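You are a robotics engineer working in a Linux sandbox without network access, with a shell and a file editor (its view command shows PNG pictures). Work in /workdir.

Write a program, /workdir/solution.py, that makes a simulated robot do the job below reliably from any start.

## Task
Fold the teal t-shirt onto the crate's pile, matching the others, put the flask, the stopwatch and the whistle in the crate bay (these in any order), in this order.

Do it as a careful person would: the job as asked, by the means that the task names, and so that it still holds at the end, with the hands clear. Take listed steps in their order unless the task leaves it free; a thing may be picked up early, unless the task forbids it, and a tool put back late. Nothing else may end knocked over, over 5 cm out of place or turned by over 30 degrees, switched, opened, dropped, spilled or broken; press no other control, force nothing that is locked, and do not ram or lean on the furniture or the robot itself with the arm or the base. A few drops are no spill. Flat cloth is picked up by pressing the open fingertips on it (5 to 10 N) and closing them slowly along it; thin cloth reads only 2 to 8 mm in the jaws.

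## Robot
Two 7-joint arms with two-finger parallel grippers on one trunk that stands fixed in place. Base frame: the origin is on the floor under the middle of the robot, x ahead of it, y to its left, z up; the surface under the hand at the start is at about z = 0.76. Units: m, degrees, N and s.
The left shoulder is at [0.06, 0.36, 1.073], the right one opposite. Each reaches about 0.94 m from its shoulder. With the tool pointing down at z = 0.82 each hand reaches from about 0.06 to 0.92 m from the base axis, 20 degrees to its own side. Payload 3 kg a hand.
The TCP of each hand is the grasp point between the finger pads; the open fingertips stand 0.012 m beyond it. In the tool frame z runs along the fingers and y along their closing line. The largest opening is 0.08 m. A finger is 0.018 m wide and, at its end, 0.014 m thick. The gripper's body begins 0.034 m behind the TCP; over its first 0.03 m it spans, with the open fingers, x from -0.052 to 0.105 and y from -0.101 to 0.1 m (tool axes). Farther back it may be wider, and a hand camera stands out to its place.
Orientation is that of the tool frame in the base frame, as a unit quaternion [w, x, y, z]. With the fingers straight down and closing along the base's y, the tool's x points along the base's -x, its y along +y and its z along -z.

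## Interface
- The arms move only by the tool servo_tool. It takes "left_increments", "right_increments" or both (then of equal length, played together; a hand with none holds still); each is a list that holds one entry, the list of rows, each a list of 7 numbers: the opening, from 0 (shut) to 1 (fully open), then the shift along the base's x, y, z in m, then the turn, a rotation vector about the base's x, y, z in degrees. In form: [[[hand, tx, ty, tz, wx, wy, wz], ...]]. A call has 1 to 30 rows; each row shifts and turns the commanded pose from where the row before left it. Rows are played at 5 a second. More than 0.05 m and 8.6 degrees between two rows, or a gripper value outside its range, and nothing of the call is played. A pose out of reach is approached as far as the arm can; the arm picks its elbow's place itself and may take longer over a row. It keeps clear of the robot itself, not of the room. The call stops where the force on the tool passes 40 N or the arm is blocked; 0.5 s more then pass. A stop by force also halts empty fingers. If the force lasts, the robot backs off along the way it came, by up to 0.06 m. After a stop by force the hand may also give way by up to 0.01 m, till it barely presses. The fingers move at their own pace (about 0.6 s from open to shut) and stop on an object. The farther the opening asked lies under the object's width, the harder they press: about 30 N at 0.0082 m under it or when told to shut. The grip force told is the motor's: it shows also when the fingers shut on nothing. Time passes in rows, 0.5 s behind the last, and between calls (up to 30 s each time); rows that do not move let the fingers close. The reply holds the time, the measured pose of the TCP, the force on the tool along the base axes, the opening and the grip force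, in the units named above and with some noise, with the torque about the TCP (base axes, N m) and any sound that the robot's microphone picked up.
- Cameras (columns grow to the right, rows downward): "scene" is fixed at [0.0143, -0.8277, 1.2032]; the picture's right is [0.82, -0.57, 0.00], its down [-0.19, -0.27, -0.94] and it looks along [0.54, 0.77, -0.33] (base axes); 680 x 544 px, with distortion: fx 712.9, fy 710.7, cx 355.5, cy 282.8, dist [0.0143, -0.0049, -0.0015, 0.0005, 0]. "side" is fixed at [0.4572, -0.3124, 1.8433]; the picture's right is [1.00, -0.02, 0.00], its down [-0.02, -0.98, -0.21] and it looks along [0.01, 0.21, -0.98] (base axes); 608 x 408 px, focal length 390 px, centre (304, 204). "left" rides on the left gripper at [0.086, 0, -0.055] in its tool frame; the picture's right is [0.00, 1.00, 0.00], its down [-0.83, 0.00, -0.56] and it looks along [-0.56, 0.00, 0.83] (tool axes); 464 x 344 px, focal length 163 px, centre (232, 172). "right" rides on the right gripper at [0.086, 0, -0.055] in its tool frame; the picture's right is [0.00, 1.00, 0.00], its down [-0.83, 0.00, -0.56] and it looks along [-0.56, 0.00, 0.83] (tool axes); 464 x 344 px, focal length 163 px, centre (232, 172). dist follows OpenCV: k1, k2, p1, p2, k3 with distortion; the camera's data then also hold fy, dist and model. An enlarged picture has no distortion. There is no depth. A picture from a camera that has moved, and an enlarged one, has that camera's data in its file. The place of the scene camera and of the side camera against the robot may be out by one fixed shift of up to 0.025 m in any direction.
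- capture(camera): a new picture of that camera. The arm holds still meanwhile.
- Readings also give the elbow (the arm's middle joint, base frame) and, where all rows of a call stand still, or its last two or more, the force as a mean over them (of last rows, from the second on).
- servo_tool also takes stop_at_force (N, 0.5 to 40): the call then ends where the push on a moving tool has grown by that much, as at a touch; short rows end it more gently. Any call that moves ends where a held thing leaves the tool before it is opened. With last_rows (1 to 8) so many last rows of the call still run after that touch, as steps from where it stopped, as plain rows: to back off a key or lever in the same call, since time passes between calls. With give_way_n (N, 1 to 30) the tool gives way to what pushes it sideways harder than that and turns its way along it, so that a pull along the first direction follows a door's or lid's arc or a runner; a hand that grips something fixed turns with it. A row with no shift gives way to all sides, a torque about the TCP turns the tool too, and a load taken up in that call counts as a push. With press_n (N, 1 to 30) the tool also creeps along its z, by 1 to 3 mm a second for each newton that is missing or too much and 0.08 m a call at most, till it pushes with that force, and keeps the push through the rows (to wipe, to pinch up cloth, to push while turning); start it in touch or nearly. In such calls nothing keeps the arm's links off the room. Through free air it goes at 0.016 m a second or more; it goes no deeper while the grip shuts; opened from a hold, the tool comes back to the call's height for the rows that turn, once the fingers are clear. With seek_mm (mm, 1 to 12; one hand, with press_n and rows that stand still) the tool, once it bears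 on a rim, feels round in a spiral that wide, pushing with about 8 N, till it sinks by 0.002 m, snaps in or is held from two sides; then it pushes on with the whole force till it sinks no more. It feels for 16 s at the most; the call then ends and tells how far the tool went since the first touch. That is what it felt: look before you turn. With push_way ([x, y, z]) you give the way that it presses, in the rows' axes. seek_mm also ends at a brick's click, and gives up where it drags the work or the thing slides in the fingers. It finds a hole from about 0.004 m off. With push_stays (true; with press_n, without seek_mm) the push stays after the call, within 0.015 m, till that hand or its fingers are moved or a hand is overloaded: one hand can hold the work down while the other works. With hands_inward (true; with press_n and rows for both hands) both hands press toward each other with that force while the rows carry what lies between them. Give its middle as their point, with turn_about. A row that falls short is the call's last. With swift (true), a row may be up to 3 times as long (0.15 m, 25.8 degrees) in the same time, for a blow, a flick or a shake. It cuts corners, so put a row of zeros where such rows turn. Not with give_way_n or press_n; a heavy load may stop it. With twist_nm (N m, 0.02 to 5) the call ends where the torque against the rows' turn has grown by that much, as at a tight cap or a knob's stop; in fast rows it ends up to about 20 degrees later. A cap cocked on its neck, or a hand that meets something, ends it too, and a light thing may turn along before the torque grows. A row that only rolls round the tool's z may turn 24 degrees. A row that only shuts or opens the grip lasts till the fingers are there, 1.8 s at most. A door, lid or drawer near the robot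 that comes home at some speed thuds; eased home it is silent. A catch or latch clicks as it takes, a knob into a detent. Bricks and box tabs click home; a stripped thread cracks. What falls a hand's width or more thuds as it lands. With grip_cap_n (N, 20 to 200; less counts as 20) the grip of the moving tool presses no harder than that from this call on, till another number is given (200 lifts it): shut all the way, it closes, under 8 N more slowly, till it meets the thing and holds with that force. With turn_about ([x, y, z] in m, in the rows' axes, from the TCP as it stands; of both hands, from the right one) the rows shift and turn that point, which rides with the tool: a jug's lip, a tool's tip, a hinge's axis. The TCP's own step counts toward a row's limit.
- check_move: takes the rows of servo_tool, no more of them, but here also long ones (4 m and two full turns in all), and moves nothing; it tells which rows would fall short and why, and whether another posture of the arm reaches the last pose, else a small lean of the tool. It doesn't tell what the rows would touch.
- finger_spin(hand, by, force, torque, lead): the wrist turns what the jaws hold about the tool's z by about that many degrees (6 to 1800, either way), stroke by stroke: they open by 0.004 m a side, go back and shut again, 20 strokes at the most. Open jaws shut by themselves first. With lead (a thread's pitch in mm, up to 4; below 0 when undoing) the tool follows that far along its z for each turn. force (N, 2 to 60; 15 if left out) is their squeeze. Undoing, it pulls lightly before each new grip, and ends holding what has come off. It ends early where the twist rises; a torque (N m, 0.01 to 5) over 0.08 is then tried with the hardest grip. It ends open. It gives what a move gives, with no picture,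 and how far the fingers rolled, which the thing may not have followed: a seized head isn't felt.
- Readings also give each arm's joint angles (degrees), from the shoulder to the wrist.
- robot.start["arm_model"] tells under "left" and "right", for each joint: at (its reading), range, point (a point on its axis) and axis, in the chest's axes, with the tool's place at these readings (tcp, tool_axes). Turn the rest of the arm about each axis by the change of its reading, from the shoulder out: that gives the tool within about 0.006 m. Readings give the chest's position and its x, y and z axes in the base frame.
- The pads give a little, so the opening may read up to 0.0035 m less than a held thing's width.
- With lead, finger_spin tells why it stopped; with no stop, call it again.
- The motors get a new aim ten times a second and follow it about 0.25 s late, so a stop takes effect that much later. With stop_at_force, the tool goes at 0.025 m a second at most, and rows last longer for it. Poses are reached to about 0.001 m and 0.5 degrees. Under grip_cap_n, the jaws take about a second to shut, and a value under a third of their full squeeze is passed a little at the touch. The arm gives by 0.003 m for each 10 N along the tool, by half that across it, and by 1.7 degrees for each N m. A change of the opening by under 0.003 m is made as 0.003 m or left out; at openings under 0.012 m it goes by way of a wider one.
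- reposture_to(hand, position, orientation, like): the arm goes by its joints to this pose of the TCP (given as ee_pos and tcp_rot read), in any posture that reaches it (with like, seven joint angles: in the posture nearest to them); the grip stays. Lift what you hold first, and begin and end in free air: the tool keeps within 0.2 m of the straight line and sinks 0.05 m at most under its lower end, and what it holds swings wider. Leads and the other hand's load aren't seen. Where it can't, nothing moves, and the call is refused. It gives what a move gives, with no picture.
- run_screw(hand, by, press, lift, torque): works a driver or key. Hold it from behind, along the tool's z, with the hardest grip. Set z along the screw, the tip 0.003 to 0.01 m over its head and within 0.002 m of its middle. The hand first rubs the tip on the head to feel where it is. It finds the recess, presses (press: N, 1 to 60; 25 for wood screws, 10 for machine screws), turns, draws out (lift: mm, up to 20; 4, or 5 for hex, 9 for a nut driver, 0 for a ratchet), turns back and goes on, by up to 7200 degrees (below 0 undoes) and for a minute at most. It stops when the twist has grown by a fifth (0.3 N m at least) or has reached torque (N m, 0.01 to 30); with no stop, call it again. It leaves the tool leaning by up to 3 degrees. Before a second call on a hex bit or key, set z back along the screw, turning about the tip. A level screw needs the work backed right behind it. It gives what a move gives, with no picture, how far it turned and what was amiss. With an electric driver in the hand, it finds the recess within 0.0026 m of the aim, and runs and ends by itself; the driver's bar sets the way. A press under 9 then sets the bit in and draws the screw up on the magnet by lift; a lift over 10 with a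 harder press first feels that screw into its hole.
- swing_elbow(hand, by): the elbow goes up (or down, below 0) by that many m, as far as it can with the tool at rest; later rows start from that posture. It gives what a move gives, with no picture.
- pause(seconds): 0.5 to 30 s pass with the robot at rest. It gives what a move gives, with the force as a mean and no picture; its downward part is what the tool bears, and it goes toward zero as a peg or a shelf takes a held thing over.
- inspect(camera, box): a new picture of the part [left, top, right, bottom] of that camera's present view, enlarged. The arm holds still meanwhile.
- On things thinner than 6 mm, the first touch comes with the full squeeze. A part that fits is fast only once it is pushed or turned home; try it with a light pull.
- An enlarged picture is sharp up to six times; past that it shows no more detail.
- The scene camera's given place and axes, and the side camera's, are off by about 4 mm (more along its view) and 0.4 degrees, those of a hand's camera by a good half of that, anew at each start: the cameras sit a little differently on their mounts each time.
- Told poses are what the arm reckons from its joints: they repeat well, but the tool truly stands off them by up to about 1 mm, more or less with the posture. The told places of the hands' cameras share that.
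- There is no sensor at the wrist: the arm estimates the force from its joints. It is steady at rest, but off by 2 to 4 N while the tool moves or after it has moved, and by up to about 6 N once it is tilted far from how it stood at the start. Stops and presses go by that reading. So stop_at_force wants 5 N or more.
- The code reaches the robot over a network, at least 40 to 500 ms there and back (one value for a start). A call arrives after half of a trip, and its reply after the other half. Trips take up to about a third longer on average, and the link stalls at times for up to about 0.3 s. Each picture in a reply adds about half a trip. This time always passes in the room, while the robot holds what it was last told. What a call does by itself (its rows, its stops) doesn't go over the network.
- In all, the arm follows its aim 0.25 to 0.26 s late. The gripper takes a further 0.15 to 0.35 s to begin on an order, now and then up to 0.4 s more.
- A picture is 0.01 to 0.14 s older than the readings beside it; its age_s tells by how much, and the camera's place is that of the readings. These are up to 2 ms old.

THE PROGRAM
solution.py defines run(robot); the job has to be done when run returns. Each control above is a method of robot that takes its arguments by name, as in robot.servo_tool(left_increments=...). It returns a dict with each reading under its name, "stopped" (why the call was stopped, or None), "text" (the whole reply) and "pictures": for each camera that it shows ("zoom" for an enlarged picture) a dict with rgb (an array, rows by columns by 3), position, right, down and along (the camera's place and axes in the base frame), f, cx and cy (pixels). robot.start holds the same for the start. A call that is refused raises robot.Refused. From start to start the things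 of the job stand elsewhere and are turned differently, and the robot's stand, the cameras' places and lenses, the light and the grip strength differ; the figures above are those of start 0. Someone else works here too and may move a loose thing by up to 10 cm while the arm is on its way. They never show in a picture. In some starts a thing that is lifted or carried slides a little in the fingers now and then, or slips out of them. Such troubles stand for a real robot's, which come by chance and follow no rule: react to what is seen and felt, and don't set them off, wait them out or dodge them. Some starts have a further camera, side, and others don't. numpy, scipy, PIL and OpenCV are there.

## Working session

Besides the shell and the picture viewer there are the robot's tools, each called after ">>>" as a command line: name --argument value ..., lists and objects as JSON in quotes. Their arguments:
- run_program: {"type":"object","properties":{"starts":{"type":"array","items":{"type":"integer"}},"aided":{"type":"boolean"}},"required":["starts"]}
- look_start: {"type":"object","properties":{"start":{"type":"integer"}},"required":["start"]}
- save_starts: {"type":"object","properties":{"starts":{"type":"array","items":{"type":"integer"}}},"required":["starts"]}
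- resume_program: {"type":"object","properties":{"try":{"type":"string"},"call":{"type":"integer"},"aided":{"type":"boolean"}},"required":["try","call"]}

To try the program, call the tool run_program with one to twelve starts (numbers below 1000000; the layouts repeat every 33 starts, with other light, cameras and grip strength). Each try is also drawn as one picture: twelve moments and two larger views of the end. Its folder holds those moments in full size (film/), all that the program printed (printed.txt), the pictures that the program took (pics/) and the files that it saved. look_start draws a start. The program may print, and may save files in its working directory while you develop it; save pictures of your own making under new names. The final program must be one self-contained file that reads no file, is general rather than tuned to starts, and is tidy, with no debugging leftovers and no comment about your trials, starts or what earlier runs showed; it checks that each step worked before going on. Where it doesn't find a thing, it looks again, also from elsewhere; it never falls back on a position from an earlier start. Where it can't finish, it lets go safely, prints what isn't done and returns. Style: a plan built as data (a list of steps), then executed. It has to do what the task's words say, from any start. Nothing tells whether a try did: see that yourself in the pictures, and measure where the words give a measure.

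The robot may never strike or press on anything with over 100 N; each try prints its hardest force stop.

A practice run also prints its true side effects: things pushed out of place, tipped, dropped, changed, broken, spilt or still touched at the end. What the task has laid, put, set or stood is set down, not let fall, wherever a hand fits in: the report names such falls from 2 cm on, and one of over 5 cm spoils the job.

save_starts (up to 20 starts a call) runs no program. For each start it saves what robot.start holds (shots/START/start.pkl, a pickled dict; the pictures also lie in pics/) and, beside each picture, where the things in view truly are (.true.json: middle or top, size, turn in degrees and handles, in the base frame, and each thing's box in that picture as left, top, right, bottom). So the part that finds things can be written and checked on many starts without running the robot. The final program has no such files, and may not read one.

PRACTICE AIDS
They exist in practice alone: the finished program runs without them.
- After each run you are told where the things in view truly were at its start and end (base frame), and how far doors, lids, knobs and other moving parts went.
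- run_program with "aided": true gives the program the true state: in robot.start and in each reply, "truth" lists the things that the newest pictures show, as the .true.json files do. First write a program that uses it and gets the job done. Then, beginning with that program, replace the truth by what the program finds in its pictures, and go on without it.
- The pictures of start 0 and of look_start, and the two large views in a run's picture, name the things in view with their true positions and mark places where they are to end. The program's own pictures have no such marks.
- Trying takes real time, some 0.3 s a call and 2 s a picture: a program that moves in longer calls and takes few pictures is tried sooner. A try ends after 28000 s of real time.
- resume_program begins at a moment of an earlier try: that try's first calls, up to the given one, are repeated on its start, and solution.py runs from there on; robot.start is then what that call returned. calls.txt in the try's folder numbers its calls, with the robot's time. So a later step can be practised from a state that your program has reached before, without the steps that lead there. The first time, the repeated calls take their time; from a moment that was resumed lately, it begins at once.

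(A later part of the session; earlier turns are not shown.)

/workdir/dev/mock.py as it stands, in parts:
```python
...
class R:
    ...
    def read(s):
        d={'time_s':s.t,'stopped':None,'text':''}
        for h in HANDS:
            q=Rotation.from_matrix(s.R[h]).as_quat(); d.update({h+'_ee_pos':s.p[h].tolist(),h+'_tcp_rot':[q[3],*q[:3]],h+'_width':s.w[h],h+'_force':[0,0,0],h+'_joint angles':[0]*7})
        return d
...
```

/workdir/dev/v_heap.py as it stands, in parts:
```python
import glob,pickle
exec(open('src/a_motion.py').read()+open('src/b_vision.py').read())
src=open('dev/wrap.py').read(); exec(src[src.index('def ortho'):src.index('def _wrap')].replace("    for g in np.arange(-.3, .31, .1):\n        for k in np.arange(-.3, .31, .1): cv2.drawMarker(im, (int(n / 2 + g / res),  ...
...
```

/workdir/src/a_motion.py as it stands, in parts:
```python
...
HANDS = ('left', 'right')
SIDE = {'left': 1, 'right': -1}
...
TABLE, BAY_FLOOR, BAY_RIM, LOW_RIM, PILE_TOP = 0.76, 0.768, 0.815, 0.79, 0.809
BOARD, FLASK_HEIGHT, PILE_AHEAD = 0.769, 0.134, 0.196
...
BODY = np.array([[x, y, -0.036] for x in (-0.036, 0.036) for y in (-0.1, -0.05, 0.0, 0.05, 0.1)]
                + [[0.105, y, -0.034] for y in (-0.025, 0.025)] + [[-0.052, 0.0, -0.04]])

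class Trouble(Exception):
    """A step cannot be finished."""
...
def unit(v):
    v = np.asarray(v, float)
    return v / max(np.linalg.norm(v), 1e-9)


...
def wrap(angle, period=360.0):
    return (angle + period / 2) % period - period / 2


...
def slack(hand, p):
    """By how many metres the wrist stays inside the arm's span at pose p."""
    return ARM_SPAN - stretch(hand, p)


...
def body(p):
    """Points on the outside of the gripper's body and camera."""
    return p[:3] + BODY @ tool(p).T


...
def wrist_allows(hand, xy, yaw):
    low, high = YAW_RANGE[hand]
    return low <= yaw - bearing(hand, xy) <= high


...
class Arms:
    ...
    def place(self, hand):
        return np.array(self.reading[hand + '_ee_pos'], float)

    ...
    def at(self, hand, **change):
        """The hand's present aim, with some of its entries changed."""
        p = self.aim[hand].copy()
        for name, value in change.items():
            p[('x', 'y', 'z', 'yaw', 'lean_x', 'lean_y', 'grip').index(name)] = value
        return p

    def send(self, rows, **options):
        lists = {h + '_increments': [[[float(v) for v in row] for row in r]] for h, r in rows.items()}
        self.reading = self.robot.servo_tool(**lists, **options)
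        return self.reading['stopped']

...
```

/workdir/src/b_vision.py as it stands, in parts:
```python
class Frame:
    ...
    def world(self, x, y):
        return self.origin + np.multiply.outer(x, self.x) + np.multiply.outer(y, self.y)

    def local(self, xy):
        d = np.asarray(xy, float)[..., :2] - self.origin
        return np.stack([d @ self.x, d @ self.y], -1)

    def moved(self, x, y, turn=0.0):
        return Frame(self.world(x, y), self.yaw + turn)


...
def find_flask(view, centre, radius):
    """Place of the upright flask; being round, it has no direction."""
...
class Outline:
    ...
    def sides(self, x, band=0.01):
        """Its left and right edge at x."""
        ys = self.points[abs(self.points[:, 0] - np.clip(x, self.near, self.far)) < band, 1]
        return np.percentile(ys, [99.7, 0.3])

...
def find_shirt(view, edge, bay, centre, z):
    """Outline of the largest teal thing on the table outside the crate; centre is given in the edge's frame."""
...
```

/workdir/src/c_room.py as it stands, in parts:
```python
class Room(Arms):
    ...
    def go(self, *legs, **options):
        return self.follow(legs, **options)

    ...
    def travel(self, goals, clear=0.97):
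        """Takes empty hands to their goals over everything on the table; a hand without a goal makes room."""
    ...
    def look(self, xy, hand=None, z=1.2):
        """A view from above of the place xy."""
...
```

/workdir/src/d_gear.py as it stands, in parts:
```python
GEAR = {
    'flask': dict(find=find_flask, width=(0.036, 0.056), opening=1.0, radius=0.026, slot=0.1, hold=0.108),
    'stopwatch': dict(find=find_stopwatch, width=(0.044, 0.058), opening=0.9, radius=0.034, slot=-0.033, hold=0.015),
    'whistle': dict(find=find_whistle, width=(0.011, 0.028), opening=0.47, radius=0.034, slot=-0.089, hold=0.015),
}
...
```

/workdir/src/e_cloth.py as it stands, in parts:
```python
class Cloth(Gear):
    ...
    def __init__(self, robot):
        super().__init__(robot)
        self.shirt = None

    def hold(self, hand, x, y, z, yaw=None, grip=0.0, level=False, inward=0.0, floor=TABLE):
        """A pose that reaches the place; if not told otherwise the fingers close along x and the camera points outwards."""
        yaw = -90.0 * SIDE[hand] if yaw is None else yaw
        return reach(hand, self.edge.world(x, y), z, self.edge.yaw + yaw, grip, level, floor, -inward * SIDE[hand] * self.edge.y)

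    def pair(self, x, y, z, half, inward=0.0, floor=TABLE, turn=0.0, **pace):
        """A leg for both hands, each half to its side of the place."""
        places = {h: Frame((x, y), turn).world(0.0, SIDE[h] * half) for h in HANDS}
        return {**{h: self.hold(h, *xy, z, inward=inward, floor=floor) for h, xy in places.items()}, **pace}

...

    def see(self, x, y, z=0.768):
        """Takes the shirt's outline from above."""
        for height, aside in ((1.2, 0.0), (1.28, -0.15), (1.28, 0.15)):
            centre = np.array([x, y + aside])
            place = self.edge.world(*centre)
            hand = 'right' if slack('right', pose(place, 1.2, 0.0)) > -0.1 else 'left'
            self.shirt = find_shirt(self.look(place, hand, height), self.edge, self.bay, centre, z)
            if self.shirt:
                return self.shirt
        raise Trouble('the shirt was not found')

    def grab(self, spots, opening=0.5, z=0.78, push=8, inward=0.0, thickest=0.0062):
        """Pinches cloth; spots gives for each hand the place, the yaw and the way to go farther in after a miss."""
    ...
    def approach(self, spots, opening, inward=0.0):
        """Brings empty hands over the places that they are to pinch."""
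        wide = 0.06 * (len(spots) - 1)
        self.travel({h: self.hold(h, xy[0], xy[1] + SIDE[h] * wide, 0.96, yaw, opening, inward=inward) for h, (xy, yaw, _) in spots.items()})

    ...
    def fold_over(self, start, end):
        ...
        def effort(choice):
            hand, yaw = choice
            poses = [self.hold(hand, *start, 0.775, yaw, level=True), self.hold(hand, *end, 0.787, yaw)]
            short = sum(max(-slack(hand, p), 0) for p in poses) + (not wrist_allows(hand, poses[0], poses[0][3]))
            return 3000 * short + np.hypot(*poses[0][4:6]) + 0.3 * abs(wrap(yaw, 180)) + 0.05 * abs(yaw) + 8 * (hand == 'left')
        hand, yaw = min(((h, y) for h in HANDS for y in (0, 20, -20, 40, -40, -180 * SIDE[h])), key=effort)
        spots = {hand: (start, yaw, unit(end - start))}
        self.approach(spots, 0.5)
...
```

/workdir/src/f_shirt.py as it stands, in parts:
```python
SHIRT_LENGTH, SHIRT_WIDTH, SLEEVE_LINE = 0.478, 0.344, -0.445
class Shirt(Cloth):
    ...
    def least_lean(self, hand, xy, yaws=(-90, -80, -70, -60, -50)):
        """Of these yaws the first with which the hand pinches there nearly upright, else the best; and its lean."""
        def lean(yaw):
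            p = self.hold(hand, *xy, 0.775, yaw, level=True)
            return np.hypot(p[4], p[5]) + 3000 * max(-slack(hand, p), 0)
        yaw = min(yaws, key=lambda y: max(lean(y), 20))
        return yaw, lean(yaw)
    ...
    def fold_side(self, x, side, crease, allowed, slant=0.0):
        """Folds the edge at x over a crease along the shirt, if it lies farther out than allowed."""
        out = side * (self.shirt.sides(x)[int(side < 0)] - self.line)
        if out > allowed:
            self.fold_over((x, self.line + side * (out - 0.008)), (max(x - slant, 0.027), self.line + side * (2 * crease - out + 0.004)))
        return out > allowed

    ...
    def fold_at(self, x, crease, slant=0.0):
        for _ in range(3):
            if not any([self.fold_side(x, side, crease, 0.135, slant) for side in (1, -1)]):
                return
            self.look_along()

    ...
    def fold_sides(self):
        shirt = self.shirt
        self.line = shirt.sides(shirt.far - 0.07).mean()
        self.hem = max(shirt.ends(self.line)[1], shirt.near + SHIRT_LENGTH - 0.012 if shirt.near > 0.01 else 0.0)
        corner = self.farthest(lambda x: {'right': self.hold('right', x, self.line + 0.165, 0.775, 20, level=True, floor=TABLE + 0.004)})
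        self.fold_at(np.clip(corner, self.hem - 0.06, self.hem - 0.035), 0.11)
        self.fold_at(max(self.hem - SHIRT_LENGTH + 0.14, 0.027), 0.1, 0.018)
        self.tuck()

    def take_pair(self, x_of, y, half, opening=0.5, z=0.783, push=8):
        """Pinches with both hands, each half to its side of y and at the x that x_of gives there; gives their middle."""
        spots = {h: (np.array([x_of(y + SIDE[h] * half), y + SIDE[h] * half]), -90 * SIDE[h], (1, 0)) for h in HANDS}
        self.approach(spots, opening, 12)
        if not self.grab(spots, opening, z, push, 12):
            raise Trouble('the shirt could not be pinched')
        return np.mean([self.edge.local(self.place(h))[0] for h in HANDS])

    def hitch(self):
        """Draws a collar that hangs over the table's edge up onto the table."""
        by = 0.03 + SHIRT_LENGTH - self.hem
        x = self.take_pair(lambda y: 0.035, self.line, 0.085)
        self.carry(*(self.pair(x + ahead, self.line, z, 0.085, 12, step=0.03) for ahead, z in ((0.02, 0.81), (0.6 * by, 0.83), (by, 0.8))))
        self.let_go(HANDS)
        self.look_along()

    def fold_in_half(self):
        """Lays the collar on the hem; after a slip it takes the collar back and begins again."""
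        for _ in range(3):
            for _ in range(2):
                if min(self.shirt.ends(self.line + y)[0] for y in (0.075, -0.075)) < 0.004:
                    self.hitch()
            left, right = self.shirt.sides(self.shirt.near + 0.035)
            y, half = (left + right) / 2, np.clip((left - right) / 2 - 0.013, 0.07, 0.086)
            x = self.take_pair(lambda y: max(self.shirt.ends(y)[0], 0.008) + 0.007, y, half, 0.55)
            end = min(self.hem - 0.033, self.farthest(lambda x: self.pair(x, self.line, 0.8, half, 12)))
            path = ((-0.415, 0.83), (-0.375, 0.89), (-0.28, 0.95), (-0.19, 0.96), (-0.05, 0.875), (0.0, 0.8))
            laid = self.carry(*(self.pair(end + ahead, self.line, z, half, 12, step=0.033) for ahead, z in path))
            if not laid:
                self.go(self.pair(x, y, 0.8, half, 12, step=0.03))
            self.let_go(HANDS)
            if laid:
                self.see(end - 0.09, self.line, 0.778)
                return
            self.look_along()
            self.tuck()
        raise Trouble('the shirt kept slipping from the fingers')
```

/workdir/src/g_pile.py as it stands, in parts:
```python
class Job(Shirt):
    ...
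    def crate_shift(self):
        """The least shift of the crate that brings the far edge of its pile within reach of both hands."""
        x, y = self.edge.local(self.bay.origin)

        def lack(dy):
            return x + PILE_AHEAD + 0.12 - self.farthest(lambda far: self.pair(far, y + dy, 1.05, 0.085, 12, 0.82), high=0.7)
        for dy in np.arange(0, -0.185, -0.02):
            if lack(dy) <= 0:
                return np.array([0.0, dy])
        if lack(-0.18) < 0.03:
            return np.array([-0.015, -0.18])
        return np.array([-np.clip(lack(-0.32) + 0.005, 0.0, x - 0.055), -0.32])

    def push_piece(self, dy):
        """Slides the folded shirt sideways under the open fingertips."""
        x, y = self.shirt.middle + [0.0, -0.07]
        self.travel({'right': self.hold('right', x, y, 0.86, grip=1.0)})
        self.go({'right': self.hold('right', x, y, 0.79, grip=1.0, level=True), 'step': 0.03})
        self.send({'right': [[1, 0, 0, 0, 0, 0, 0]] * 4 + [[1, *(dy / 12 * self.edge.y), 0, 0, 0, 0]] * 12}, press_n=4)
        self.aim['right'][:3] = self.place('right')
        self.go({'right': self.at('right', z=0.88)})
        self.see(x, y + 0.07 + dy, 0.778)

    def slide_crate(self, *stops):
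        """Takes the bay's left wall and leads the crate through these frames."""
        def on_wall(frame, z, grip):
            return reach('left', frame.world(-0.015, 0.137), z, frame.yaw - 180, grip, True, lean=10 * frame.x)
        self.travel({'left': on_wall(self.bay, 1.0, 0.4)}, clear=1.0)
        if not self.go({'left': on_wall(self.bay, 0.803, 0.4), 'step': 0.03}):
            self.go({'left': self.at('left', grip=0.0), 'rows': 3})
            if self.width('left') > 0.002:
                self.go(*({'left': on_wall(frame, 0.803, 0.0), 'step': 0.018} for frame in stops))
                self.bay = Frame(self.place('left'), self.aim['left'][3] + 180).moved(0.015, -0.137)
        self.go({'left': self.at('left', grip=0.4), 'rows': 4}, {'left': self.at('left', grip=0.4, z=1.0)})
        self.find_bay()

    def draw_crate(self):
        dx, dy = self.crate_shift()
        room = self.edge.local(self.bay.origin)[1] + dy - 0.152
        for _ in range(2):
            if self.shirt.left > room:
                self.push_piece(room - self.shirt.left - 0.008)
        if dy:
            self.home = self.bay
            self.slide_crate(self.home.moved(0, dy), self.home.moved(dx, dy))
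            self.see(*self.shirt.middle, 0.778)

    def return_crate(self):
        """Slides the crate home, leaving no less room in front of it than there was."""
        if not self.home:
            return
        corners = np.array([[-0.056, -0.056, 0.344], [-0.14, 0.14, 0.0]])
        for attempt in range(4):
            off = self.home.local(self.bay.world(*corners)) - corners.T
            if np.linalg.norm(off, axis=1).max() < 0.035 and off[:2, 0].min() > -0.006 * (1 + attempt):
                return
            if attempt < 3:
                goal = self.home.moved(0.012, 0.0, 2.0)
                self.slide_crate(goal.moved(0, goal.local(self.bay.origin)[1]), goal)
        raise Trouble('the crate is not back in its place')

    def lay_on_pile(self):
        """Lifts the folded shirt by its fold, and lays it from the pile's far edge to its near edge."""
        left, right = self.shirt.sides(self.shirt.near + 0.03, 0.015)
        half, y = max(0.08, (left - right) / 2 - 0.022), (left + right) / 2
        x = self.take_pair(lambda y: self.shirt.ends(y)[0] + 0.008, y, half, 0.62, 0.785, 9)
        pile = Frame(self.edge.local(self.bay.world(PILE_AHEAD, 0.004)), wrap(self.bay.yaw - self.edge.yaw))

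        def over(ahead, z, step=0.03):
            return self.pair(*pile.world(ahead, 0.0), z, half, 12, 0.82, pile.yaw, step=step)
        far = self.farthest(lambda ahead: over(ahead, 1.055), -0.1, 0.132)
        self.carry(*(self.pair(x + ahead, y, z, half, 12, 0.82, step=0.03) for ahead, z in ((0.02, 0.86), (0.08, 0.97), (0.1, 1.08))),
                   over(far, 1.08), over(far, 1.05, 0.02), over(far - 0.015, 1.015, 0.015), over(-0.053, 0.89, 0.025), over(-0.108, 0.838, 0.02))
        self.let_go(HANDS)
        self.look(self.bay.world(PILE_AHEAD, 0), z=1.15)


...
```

```bash
cd /workdir; for s in 0 4 10 27 29; do echo "== $s"; grep -B3 "STOPPED.*40 N" runs/020_start$s/log.txt | cut -c1-330; sed -n '/> lay_on_pile/,/> return_crate/p' runs/020_start$s/log.txt | grep -E "PINCH|^ *[0-9]+ +[0-9.]+ +5 " | cut -c1-200; grep -E "SEEN|bay \[" runs/020_start$s/log.txt | cut -c1-70 | sed -n '1p'; sed -n '/> draw_crate/,/> lay_on_pile/p' runs/020_start$s/log.txt | grep -E "SEEN|bay \[" | cut -c1-80; done
```

```text
== 0
 2902 293.7     5  l [0.638, -0.146, 0.785] w0.0500 f[0.9, -1.8, 1.3] j3 14 r [0.632, -0.307, 0.786] w0.0500 f[1.0, 1.2, 1.8] j3 7
 3083 303.0 PINCH left w0.0075 z0.7819 lean[ -0. -12.] yaw-90 right w0.0082 z0.7812 lean[ 0. 12.] yaw90
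 3178 308.1 PINCH left w0.0083 z0.7802 lean[ -0. -12.] yaw-90 right w0.0080 z0.7808 lean[ 0. 12.] yaw90
   17   6.2 bay [0.637, 0.212] 0.5 edge [-0.183, 0.002] 0.0
 2836 258.3 SEEN x [0.167, 0.401] y [-0.335, -0.539] sides [[-337, -541], [-333,
 2875 281.1 bay [0.625, 0.032] 0.5
 2885 285.4 SEEN x [0.167, 0.403] y [-0.335, -0.541] sides [[-337, -541], [-333,
== 4
 2958 299.2     5  l [0.663, -0.052, 0.785] w0.0489 f[-0.1, 0.9, 0.7] j3 8 r [0.654, -0.222, 0.785] w0.0489 f[-3.0, -1.0, 1.6] j3 6
 3062 303.8 PINCH left w0.0078 z0.7794 lean[ -0. -12.] yaw-90 right w0.0081 z0.7815 lean[ 0. 12.] yaw90
 3174 309.6 PINCH left w0.0073 z0.7792 lean[ -0. -12.] yaw-90 right w0.0078 z0.7809 lean[ 0. 12.] yaw90
   20   6.7 bay [0.584, 0.31] 0.0 edge [-0.183, -0.0] 0.0
 2930 283.8 bay [0.584, 0.131] 0.0
 2940 287.7 SEEN x [0.244, 0.48] y [-0.34, -0.552] sides [[-340, -554], [-340, -
== 10
 2954 312.9     5  l [0.618, -0.278, 0.785] w0.0500 f[0.2, -0.2, 2.3] j3 20 r [0.632, -0.451, 0.785] w0.0497 f[-1.9, -0.5, 1.5] j3 5
 3039 317.1 PINCH left w0.0088 z0.7827 lean[  0. -26.] yaw-90 right w0.0073 z0.7814 lean[ 0. 12.] yaw90
 3172 324.3 PINCH left w0.0077 z0.7825 lean[  0. -26.] yaw-90 right w0.0046 z0.7800 lean[ 0. 12.] yaw90
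   18   7.9 bay [0.692, 0.22] 1.0 edge [-0.188, 0.003] 0.0
 2787 259.9 SEEN x [0.12, 0.34] y [-0.283, -0.523] sides [[-279, -499], [-289, -
 2887 275.3 SEEN x [0.106, 0.336] y [-0.479, -0.703] sides [[-479, -695], [-481,
 2932 302.9 bay [0.601, -0.101] 1.0
 2937 305.9 SEEN x [0.108, 0.338] y [-0.477, -0.703] sides [[-477, -695], [-479,
== 27
 1814 169.7     9  r [0.404, -0.211, 0.96] w0.0401 f[0.7, 0.0, 1.0] j3 27
 1816 169.7 untwist right [-1.9, -21.8, 26.9, 157.6, 14.3, 43.3, 12.5] -> [21.2, -19.8, 2.3, 158.0, 1.1, 42.0, 22.5] dur 1.7 None
 1824 173.5     5 stopped in row 5 (right hand): the force on the tool passed its limit at 40 N (the readings are from after the stop); the commanded pose is now the measured one r [0.404, -0.211, 0.781] w0.0401 f[1.2, -0.2, 1.8] j3 3
 1824 173.5 STOPPED stopped in row 5 (right hand): the force on the tool passed its limit at 40 N (the readings are from after the stop); the commanded pose is now the measured one {'left': [], 'right': [0.425, 0.413]} ['stops so far: 1, the hardest at 40 N', 'stopped in row 5 (right hand): the force on the tool passed its limit
--
 2307 231.1     11  l [0.304, -0.348, 0.779] w0.0023 f[1.9, -2.0, 7.8] j3 5 r [0.302, -0.503, 0.777] w0.0040 f[1.2, -0.3, 8.1] j3 -21
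 2307 231.1 PINCH left w0.0023 z0.7786 lean[ -0. -12.] yaw-90 right w0.0040 z0.7769 lean[ 0. 18.] yaw90
 2325 233.1     23  l [0.259, -0.346, 0.794] w0.0023 f[0.5, -1.2, 1.7] j3 5 r [0.252, -0.5, 0.795] w0.0040 f[0.9, -0.6, -0.4] j3 -31
 2325 233.1 STOPPED short of the goal {'left': [0.125, 0.12, 0.089, 0.051, 0.005, 0.001], 'right': [0.489, 0.471, 0.471, 0.396, 0.283, 0.231]} ["left hand out of reach, approached as far as the arm can: row 2 (row 2: the arm would meet the robot's body; short by 0.004 m and 0.0 degrees)", 'stops so far: 1, the hardest at 40 N']
 2357 236.4     19  l [0.228, -0.344, 0.866] w0.0023 f[1.4, 0.7, 1.3] j3 44 r [0.22, -0.497, 0.891] w0.0040 f[1.4, 0.3, -1.4] j3 -32
 2357 236.4 STOPPED short of the goal {'left': [0.12, 0.089, 0.051, 0.005, 0.001], 'right': [0.471, 0.471, 0.396, 0.283, 0.231]} ['left hand out of reach, approached as far as the arm can: row 4 (row 4: the arm would meet the other arm; short by 0.026 m and 0.0 degrees)', 'stops so far: 1, the hardest at 40 N']
 2652 265.8     5  l [0.421, -0.342, 0.785] w0.0491 f[-0.7, 0.3, 2.1] j3 5 r [0.42, -0.503, 0.786] w0.0496 f[0.4, -0.4, 0.7] j3 -3
 2801 274.9 PINCH left w0.0080 z0.7817 lean[ -0. -12.] yaw-90 right w0.0084 z0.7817 lean[ 0. 12.] yaw90
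 2970 285.1 PINCH left w0.0067 z0.7815 lean[ -0. -12.] yaw-90 right w0.0073 z0.7808 lean[ 0. 12.] yaw90
   23   8.3 bay [0.387, 0.008] 0.5 edge [-0.185, 0.002] 0.0
== 29
 2220 227.4     5  l [0.573, -0.118, 0.785] w0.0479 f[0.8, -1.9, -0.3] j3 8 r [0.559, -0.278, 0.785] w0.0495 f[0.0, 0.4, -0.2] j3 4
 2291 232.6 PINCH left w0.0078 z0.7807 lean[ -0. -12.] yaw-90 right w0.0077 z0.7800 lean[ 0. 12.] yaw90
 2359 238.6 PINCH left w0.0078 z0.7804 lean[ -0. -12.] yaw-90 right w0.0077 z0.7795 lean[ 0. 12.] yaw90
   19   6.9 bay [0.436, 0.261] -0.5 edge [-0.184, -0.0] -0.5
```

```bash
cd /workdir; cat dev/pile.py; python3 dev/pile.py 020
```

```text
import glob,pickle,os,sys
exec(''.join(open(f).read() for f in sorted(glob.glob('src/[a-g]_*.py'))))
w=open('dev/wrap.py').read(); exec(w[w.index('def ortho'):w.index('def _wrap')])
ims=[]; Z=0.826; res=0.0008; H=0.17
for r in sorted(sum([glob.glob(f'runs/{a}*') for a in sys.argv[1:]],[])):
    fs=sorted(glob.glob(f'{r}/*_lay_on_pile.pkl')+glob.glob(f'{r}/*_see_pile.pkl'))
    if not fs: continue
    d=pickle.load(open(fs[-1],'rb')); v=View(d['pic']); b=Frame(*d['bay']); fit=find_crate(v,b.world(.196,0),.3,b); b=fit[0] if fit else b
    c=b.moved(.196,.004); P=c.local(v.patches(v.teal(),Z,c.origin,.22)[0]); lo,hi=np.percentile(P,[1,99],axis=0); mn,mx=P.min(0),P.max(0)
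    print(r[5:],'x',(np.array([mn[0],lo[0],hi[0],mx[0]])*1000).round().astype(int),'y',(np.array([mn[1],lo[1],hi[1],mx[1]])*1000).round().astype(int),'size',(mx-mn).round(3),'fill %.2f'%(len(P)*4e-6/np.prod(mx-mn)))
    im=ortho(d['pic'],c.origin,H,res,Z,c.yaw); n=im.shape[0]/2
    for m,col in ((0,(0,255,255)),(.025,(0,0,255))): cv2.rectangle(im,(int(n-(.1075+m)/res),int(n-(.122+m)/res)),(int(n+(.1075+m)/res),int(n+(.122+m)/res)),col,1)
    cv2.putText(im,r[5:],(4,16),0,.6,(0,0,255),2); ims.append(im)
k=3 if len(ims)<=6 else 4
while len(ims)%k: ims.append(ims[0]*0)
cv2.imwrite('tmp/a.png',np.vstack([np.hstack(ims[i:i+k]) for i in range(0,len(ims),k)]))
020_start0 x [-135 -129   95  104] y [-103  -98   98  104] size [0.239 0.207] fill 0.91
020_start10 x [-130 -125  100  112] y [-126 -117  106  112] size [0.242 0.237] fill 0.89
020_start19 x [-136 -130  102  114] y [-114 -110  132  140] size [0.25  0.254] fill 0.88
020_start27 x [-130 -126  102  111] y [-112 -106   96  101] size [0.242 0.213] fill 0.92
020_start29 x [-129 -125  106  118] y [-101  -95  105  111] size [0.246 0.212] fill 0.90
020_start4 x [-136 -130  101  111] y [-112 -108  100  104] size [0.247 0.217] fill 0.92
```

View /workdir/tmp/a.png

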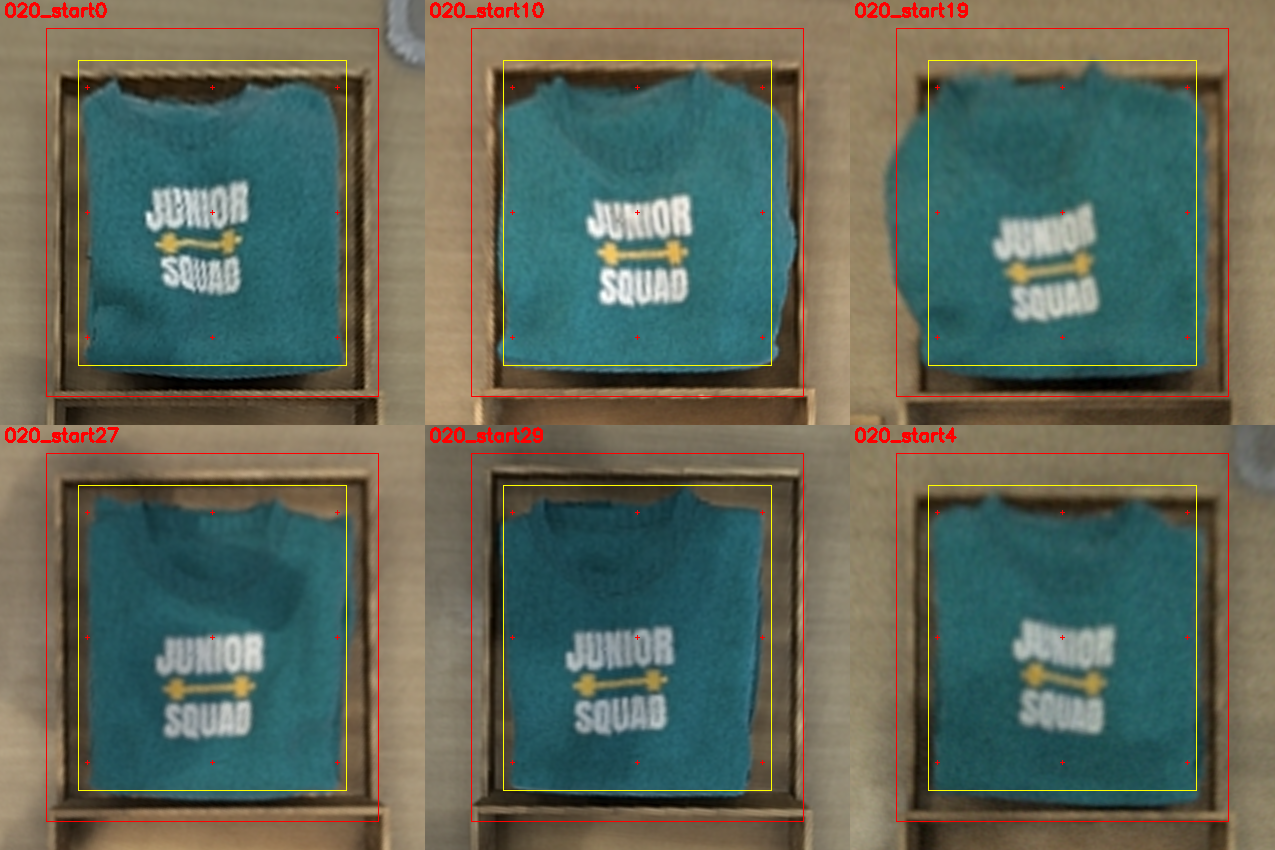

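```bash
cd /workdir; python3 - <<'E'
def sub(f,a,b):
    s=open(f).read(); assert s.count(a)==1,(f,a,s.count(a)); open(f,'w').write(s.replace(a,b))
f='src/e_cloth.py'
sub(f,"        self.shirt = None\n","        self.shirt = self.flask = None\n")
sub(f,'''    def see(self, x, y, z=0.768):
        """Takes the shirt's outline from above."""''','''    def clearance(self, p, bay=None):
        """How far the gripper's body at pose p stays clear of the crate and the flask."""
        points = body(p)
        x, y = (bay or self.bay).local(points).T
        gaps = np.max([abs(x - 0.144) - 0.2, abs(y) - 0.14, points[:, 2] - np.where(x < 0.085, BAY_RIM, PILE_TOP)], 0)
        if self.flask is not None:
            beside = np.linalg.norm(points[:, :2] - self.flask, axis=1) - GEAR['flask']['radius'] - 0.008
            gaps = np.minimum(gaps, np.maximum(beside, points[:, 2] - BOARD - FLASK_HEIGHT))
        return gaps.min()

    def strain(self, hand, p, bay=None):
        """A cost for pose p, in degrees of lean; it is large where the hand cannot go there."""
        lack = max(-slack(hand, p), 0) + max(0.012 - self.clearance(p, bay), 0) + (not wrist_allows(hand, p, p[3]))
        return np.hypot(p[4], p[5]) + 3000 * lack

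    def see(self, x, y, z=0.768):
        """Takes the shirt's outline from above, and notes where the flask stands."""''')
sub(f,'''            self.shirt = find_shirt(self.look(place, hand, height), self.edge, self.bay, centre, z)
            if self.shirt:
                return self.shirt
''','''            view = self.look(place, hand, height)
            flask = find_flask(view, self.edge.world(0.06, -0.08), 0.2)
            self.flask = flask[0] if flask else self.flask
            shirt = find_shirt(view, self.edge, self.bay, centre, z)
            if shirt:
                self.shirt = shirt
                return shirt
''')
sub(f,'''            poses = [self.hold(hand, *start, 0.775, yaw, level=True), self.hold(hand, *end, 0.787, yaw)]
            short = sum(max(-slack(hand, p), 0) for p in poses) + (not wrist_allows(hand, poses[0], poses[0][3]))
            return 3000 * short + np.hypot(*poses[0][4:6]) + 0.3 * abs(wrap(yaw, 180)) + 0.05 * abs(yaw) + 8 * (hand == 'left')
        hand, yaw = min(((h, y) for h in HANDS for y in (0, 20, -20, 40, -40, -180 * SIDE[h])), key=effort)
''','''            first, last = self.hold(hand, *start, 0.775, yaw, level=True), self.hold(hand, *end, 0.787, yaw)
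            return self.strain(hand, first) + 0.3 * self.strain(hand, last) + 0.3 * abs(wrap(yaw, 180)) + 0.05 * abs(yaw) + 8 * (hand == 'left')
        hand, yaw = min(((h, y) for h in HANDS for y in (0, 20, -20, 40, -40, 65, -65, 90, -90, -180 * SIDE[h])), key=effort)
''')
f='src/f_shirt.py'
sub(f,'''        def lean(yaw):
            p = self.hold(hand, *xy, 0.775, yaw, level=True)
            return np.hypot(p[4], p[5]) + 3000 * max(-slack(hand, p), 0)
''','''        def lean(yaw):
            return self.strain(hand, self.hold(hand, *xy, 0.775, yaw, level=True))
''')
sub(f,"side * (out - 0.008)), (max(x - slant, 0.027), self.line + side * (2 * crease - out + 0.004)))","side * (out - 0.011)), (max(x - slant, 0.027), self.line + side * (2 * crease - out + 0.007)))")
sub(f,'''        self.fold_at(max(self.hem - SHIRT_LENGTH + 0.14, 0.027), 0.1, 0.018)''','''        collar = self.hem - SHIRT_LENGTH
        self.fold_at(max(collar + 0.14, 0.027), np.interp(collar, [-0.09, -0.04], [0.092, 0.1]), 0.018)''')
sub('src/a_motion.py',"+ [[0.105, y, -0.034] for y in (-0.025, 0.025)] + [[-0.052, 0.0, -0.04]])","+ [[x, y, -0.036] for x in (0.07, 0.105) for y in (-0.025, 0.025)] + [[-0.052, 0.0, -0.04]])")
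E
ls shots | head -40; ls shots/28/pics shots/12/pics; cat dev/mont.py
```

```text
0
1
10
11
12
13
14
15
16
17
18
19
2
20
21
22
23
24
25
26
27
28
29
3
30
31
32
33
34
35
4
5
6
7
8
9
shots/12/pics:
000_left.json
000_left.png
000_left.true.json
000_right.json
000_right.png
000_right.true.json
000_scene.json
000_scene.png
000_scene.true.json
000_side.json
000_side.png
000_side.true.json

shots/28/pics:
000_left.json
000_left.png
000_left.true.json
000_right.json
000_right.png
000_right.true.json
000_scene.json
000_scene.png
000_scene.true.json
000_side.json
000_side.png
000_side.true.json
import sys,cv2,numpy as np,os
def mont(files,out,cols=3,w=620):
    ims=[]
    for f in files:
        im=cv2.imread(f) if isinstance(f,str) else f
        im=cv2.resize(im,(w,int(im.shape[0]*w/im.shape[1])),interpolation=cv2.INTER_AREA if im.shape[1]>w else cv2.INTER_CUBIC)
        pass
        ims.append(im)
    rows=[]
    for i in range(0,len(ims),cols):
        r=ims[i:i+cols];h=max(x.shape[0] for x in r)
        R=np.zeros((h,w*cols,3),np.uint8)
        for k,x in enumerate(r): R[:x.shape[0],k*w:(k+1)*w]=x
        rows.append(R)
    cv2.imwrite(out,np.vstack(rows))
if __name__=='__main__':
    mont(sys.argv[4:],sys.argv[1],int(sys.argv[2]),int(sys.argv[3]))
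```

```bash
cd /workdir; python3 dev/mont.py tmp/a.png 3 680 shots/28/pics/000_side.png shots/12/pics/000_side.png shots/5/pics/000_scene.png shots/28/pics/000_scene.png shots/12/pics/000_scene.png shots/2/pics/000_scene.png; python3 -c "
import json
for s in (28,12):
    for t in json.load(open(f'shots/{s}/pics/000_side.true.json')) if isinstance(json.load(open(f'shots/{s}/pics/000_side.true.json')),list) else json.load(open(f'shots/{s}/pics/000_side.true.json')).values(): print(s,str(t)[:200])
"
```

```text
28 0.0
28 [{'name': 'teal t-shirt', 'centre': [0.363, -0.738, 0.79], 'corners': [[0.348, -0.843, 0.773], [0.475, -0.78, 0.766], [0.368, -0.638, 0.769], [0.275, -0.638, 0.775]], 'top_z': 0.848, 'own_corners': [[
12 0.0
12 [{'name': 'teal t-shirt', 'centre': [0.576, 0.059, 0.79], 'corners': [[0.567, -0.046, 0.773], [0.69, 0.024, 0.766], [0.576, 0.16, 0.769], [0.482, 0.154, 0.775]], 'top_z': 0.848, 'own_corners': [[0.498
```

View /workdir/tmp/a.png

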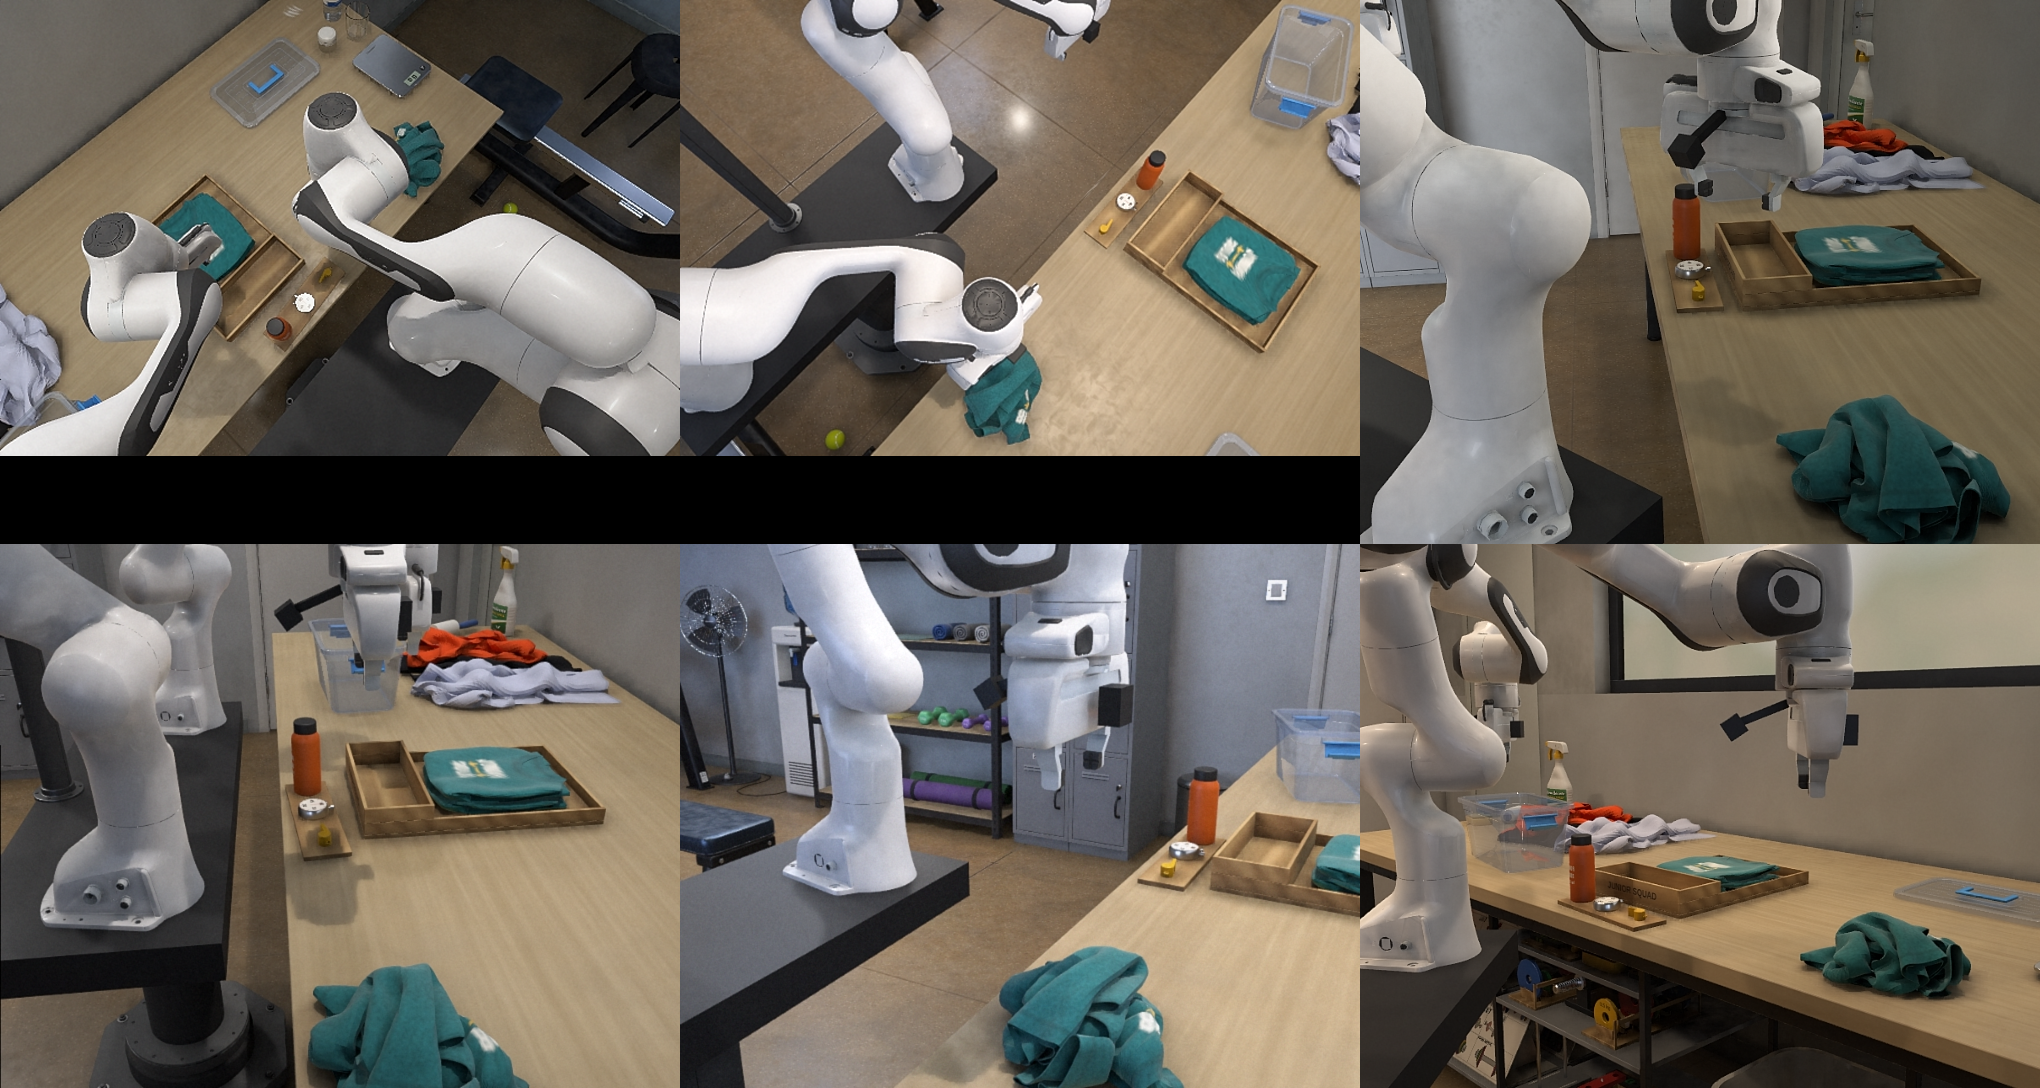

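```bash
cd /workdir; python3 - <<'E'
def sub(f,a,b):
    s=open(f).read(); assert s.count(a)==1,(f,a,s.count(a)); open(f,'w').write(s.replace(a,b))
def between(f,a,b,new):
    s=open(f).read(); i=s.index(a); j=s.index(b,i); open(f,'w').write(s[:i]+new+s[j:])
sub('src/a_motion.py',"[[x, y, -0.036] for x in (0.07, 0.105) for y in (-0.025, 0.025)]","[[x, y, -0.036] for x in (0.07, 0.105) for y in (-0.022, 0.022)]")
f='src/f_shirt.py'
between(f,"    def take_pair","    def hitch",'''    def left_grip(self, xy, bay=None):
        """The strain of the left hand at a pinch beside the right one, and the yaw that keeps it least."""
        poses = {yaw: self.hold('left', *xy, 0.78, yaw, level=True, inward=12 * (yaw == -90)) for yaw in (-90, -75, -60)}
        return min((self.strain('left', p, bay) + 0.8 * (yaw + 90), yaw) for yaw, p in poses.items())

    def take_pair(self, x_of, y, half, **how):
        """Pinches with both hands, each half to its side of y and at the x that x_of gives there; gives their middle."""
        left, right = (np.array([x_of(y + SIDE[h] * half), y + SIDE[h] * half]) for h in HANDS)
        spots = {'left': (left, self.left_grip(left)[1], (1, 0)), 'right': (right, 90, (1, 0))}
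        how = {'opening': 0.55, 'z': 0.783, 'inward': 12, **how}
        self.approach(spots, how['opening'], 12)
        if not self.grab(spots, **how):
            raise Trouble('the shirt could not be pinched')
        return np.mean([self.edge.local(self.place(h))[0] for h in HANDS])

''')
sub(f,"x = self.take_pair(lambda y: 0.035, self.line, 0.085)","x = self.take_pair(lambda y: 0.035, self.line, 0.08, thickest=0.016)")
sub(f,"self.pair(x + ahead, self.line, z, 0.085, 12, step=0.03)","self.pair(x + ahead, self.line, z, 0.08, 12, step=0.03)")
sub(f,"+ 0.007, y, half, 0.55)","+ 0.007, y, half)")
f='src/g_pile.py'
between(f,"        for dy in np.arange(0, -0.185","    def slide_crate",'''        for dy in np.arange(0, -0.185, -0.02):
            if lack(dy) <= 0:
                return np.array([0.0, dy])
        if lack(-0.18) < 0.03:
            return np.array([-0.015, -0.18])
        dy = next((dy for dy in (-0.32, -0.35, -0.38) if lack(dy) < x - 0.055), -0.41)
        return np.array([-np.clip(lack(dy) + 0.005, 0.0, x - 0.055), dy])

    def piece_shift(self, bay):
        """The least shift of the folded shirt that leaves room for the crate at this place, and for the left hand."""
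        shirt, wall = self.shirt, self.edge.local(bay.origin)[1] - 0.14
        corner = np.array([shirt.near + 0.008, shirt.sides(shirt.near + 0.03, 0.015)[0] - 0.022])
        shifts = [np.array([min(near - shirt.near, 0.0), min(wall - gap - shirt.left, 0.0)])
                  for near in (1.0, 0.075, 0.03) for gap in (0.015, 0.04, 0.06, 0.08, 0.11)]
        return min(shifts, key=lambda s: self.left_grip(corner + s, bay)[0] + 100 * np.linalg.norm(s) + 10 * s.any())

    def push_piece(self, shift):
        """Slides the folded shirt under the open fingertips."""
        middle = self.shirt.middle
        x, y = middle + 0.07 * unit(shift)
        self.travel({'right': self.hold('right', x, y, 0.86, grip=1.0)})
        self.go({'right': self.hold('right', x, y, 0.79, grip=1.0, level=True), 'step': 0.03})
        count = int(np.clip(np.linalg.norm(shift) / 0.014, 6, 24))
        step = (self.edge.world(*shift) - self.edge.origin) / count
        self.send({'right': [[1, 0, 0, 0, 0, 0, 0]] * 4 + [[1, *step, 0, 0, 0, 0]] * count}, press_n=4)
        self.aim['right'][:3] = self.place('right')
        self.go({'right': self.at('right', z=0.88)})
        self.see(*(middle + shift), 0.778)

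''')
between(f,"    def draw_crate","    def return_crate",'''    def draw_crate(self):
        dx, dy = self.crate_shift()
        for _ in range(3):
            shift = self.piece_shift(self.bay.moved(dx, dy))
            if np.linalg.norm(shift) < 0.006:
                break
            self.push_piece(shift + 0.006 * unit(shift))
        if dy:
            self.home = self.bay
            self.slide_crate(self.home.moved(0, dy), self.home.moved(dx, dy))
            self.see(*self.shirt.middle, 0.778)

''')
sub(f,"y, half, 0.62, 0.785, 9)","y, half, opening=0.62, z=0.785, push=9)")
sub(f,"-0.1, 0.132)","-0.1, 0.14)")
sub(f,"over(-0.053, 0.89, 0.025), over(-0.108, 0.838, 0.02))","over(-0.045, 0.89, 0.025), over(-0.1, 0.838, 0.02))")
E
cat dev/places.py dev/mock.py
```

```text
exec(''.join(open(f).read() for f in sorted(__import__('glob').glob('src/[a-g]_*.py'))))
exec(open('dev/layouts.py').read())
for k,(x,y,a) in L.items():
    j=Job.__new__(Job); j.bay=Frame((x,y),a); j.edge=j.bay.moved(-.185,0)
    yy,hem=j.folding_place()
    print(k,(x,y,a),'line',yy,'hem %.3f'%hem,'end %.3f'%j.farthest(lambda x:j.pair(x,yy,0.8,0.075,12)),'crate',j.crate_shift().round(3),'hang %.2f'%j.nearest_hang(),'top leans',[j.hold(h,max(.03,hem-.42),yy+SIDE[h]*.075,.775,level=True,inward=12)[4:6].round().tolist() for h in HANDS])
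import sys,os,glob,pickle
os.makedirs('/workdir/tmp/m_start21',exist_ok=True); os.chdir('/workdir/tmp/m_start21')
exec(open('/workdir/solution.py').read())
class R:
    class Refused(Exception): pass
    def __init__(s):
        s.p={'left':np.array([.54,.25,1.1]),'right':np.array([.52,-.19,1.13])}; s.R={h:DOWN.copy() for h in HANDS}; s.w={h:.08 for h in HANDS}; s.t=0; s.start=s.read()
    def read(s):
        d={'time_s':s.t,'stopped':None,'text':''}
        for h in HANDS:
            q=Rotation.from_matrix(s.R[h]).as_quat(); d.update({h+'_ee_pos':s.p[h].tolist(),h+'_tcp_rot':[q[3],*q[:3]],h+'_width':s.w[h],h+'_force':[0,0,0],h+'_joint angles':[0]*7})
        return d
    def servo_tool(s,**k):
        n=set()
        for h in HANDS:
            for r in k.get(h+'_increments',[[]])[0]:
                assert np.linalg.norm(r[1:4])<=.05 and np.linalg.norm(r[4:])<=8.6 and 0<=r[0]<=1
                s.p[h]=s.p[h]+r[1:4]; s.R[h]=Rotation.from_rotvec(r[4:],degrees=True).as_matrix()@s.R[h]; s.w[h]=max(r[0]*.08,.004)
            if h+'_increments' in k: n.add(len(k[h+'_increments'][0]))
        assert len(n)==1 and max(n)<=30, n
        s.t+=max(n)*.2+.6; return s.read()
    def capture(s,camera): return {'pictures':{camera:s.pic}}
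r=R(); j=Job(r); j.bay=Frame((.736,.26),0); j.edge=j.bay.moved(-.185,0)
P=lambda t: pickle.load(open(glob.glob('/workdir/runs/009_start21/*_%s.pkl'%t)[0],'rb'))['pic']
seq=[pickle.load(open('/workdir/runs/004_start1/05_right.pkl','rb'))['pic']]*2+[P(t) for t in 'c1 c2 hems sleeves sleeves sleeves sleeves hitch halved shifted shifted shifted'.split()]
def picture(self,h):
    r.pic=seq.pop(0) if len(seq)>1 else seq[0]; return View(r.pic)
Job.picture=picture; Job.find_bay=lambda s: log('bay',s.bay.origin,s.bay.yaw)
_f=Job.follow
def follow(s,legs,**o):
    for l in legs:
        for h in HANDS:
            if h in l and slack(h,l[h])<0: log('   SHORT',h,r3(l[h]),round(slack(h,l[h]),3))
    return _f(s,legs,**o)
Job.follow=follow
play(j,PLAN[1:7])
```

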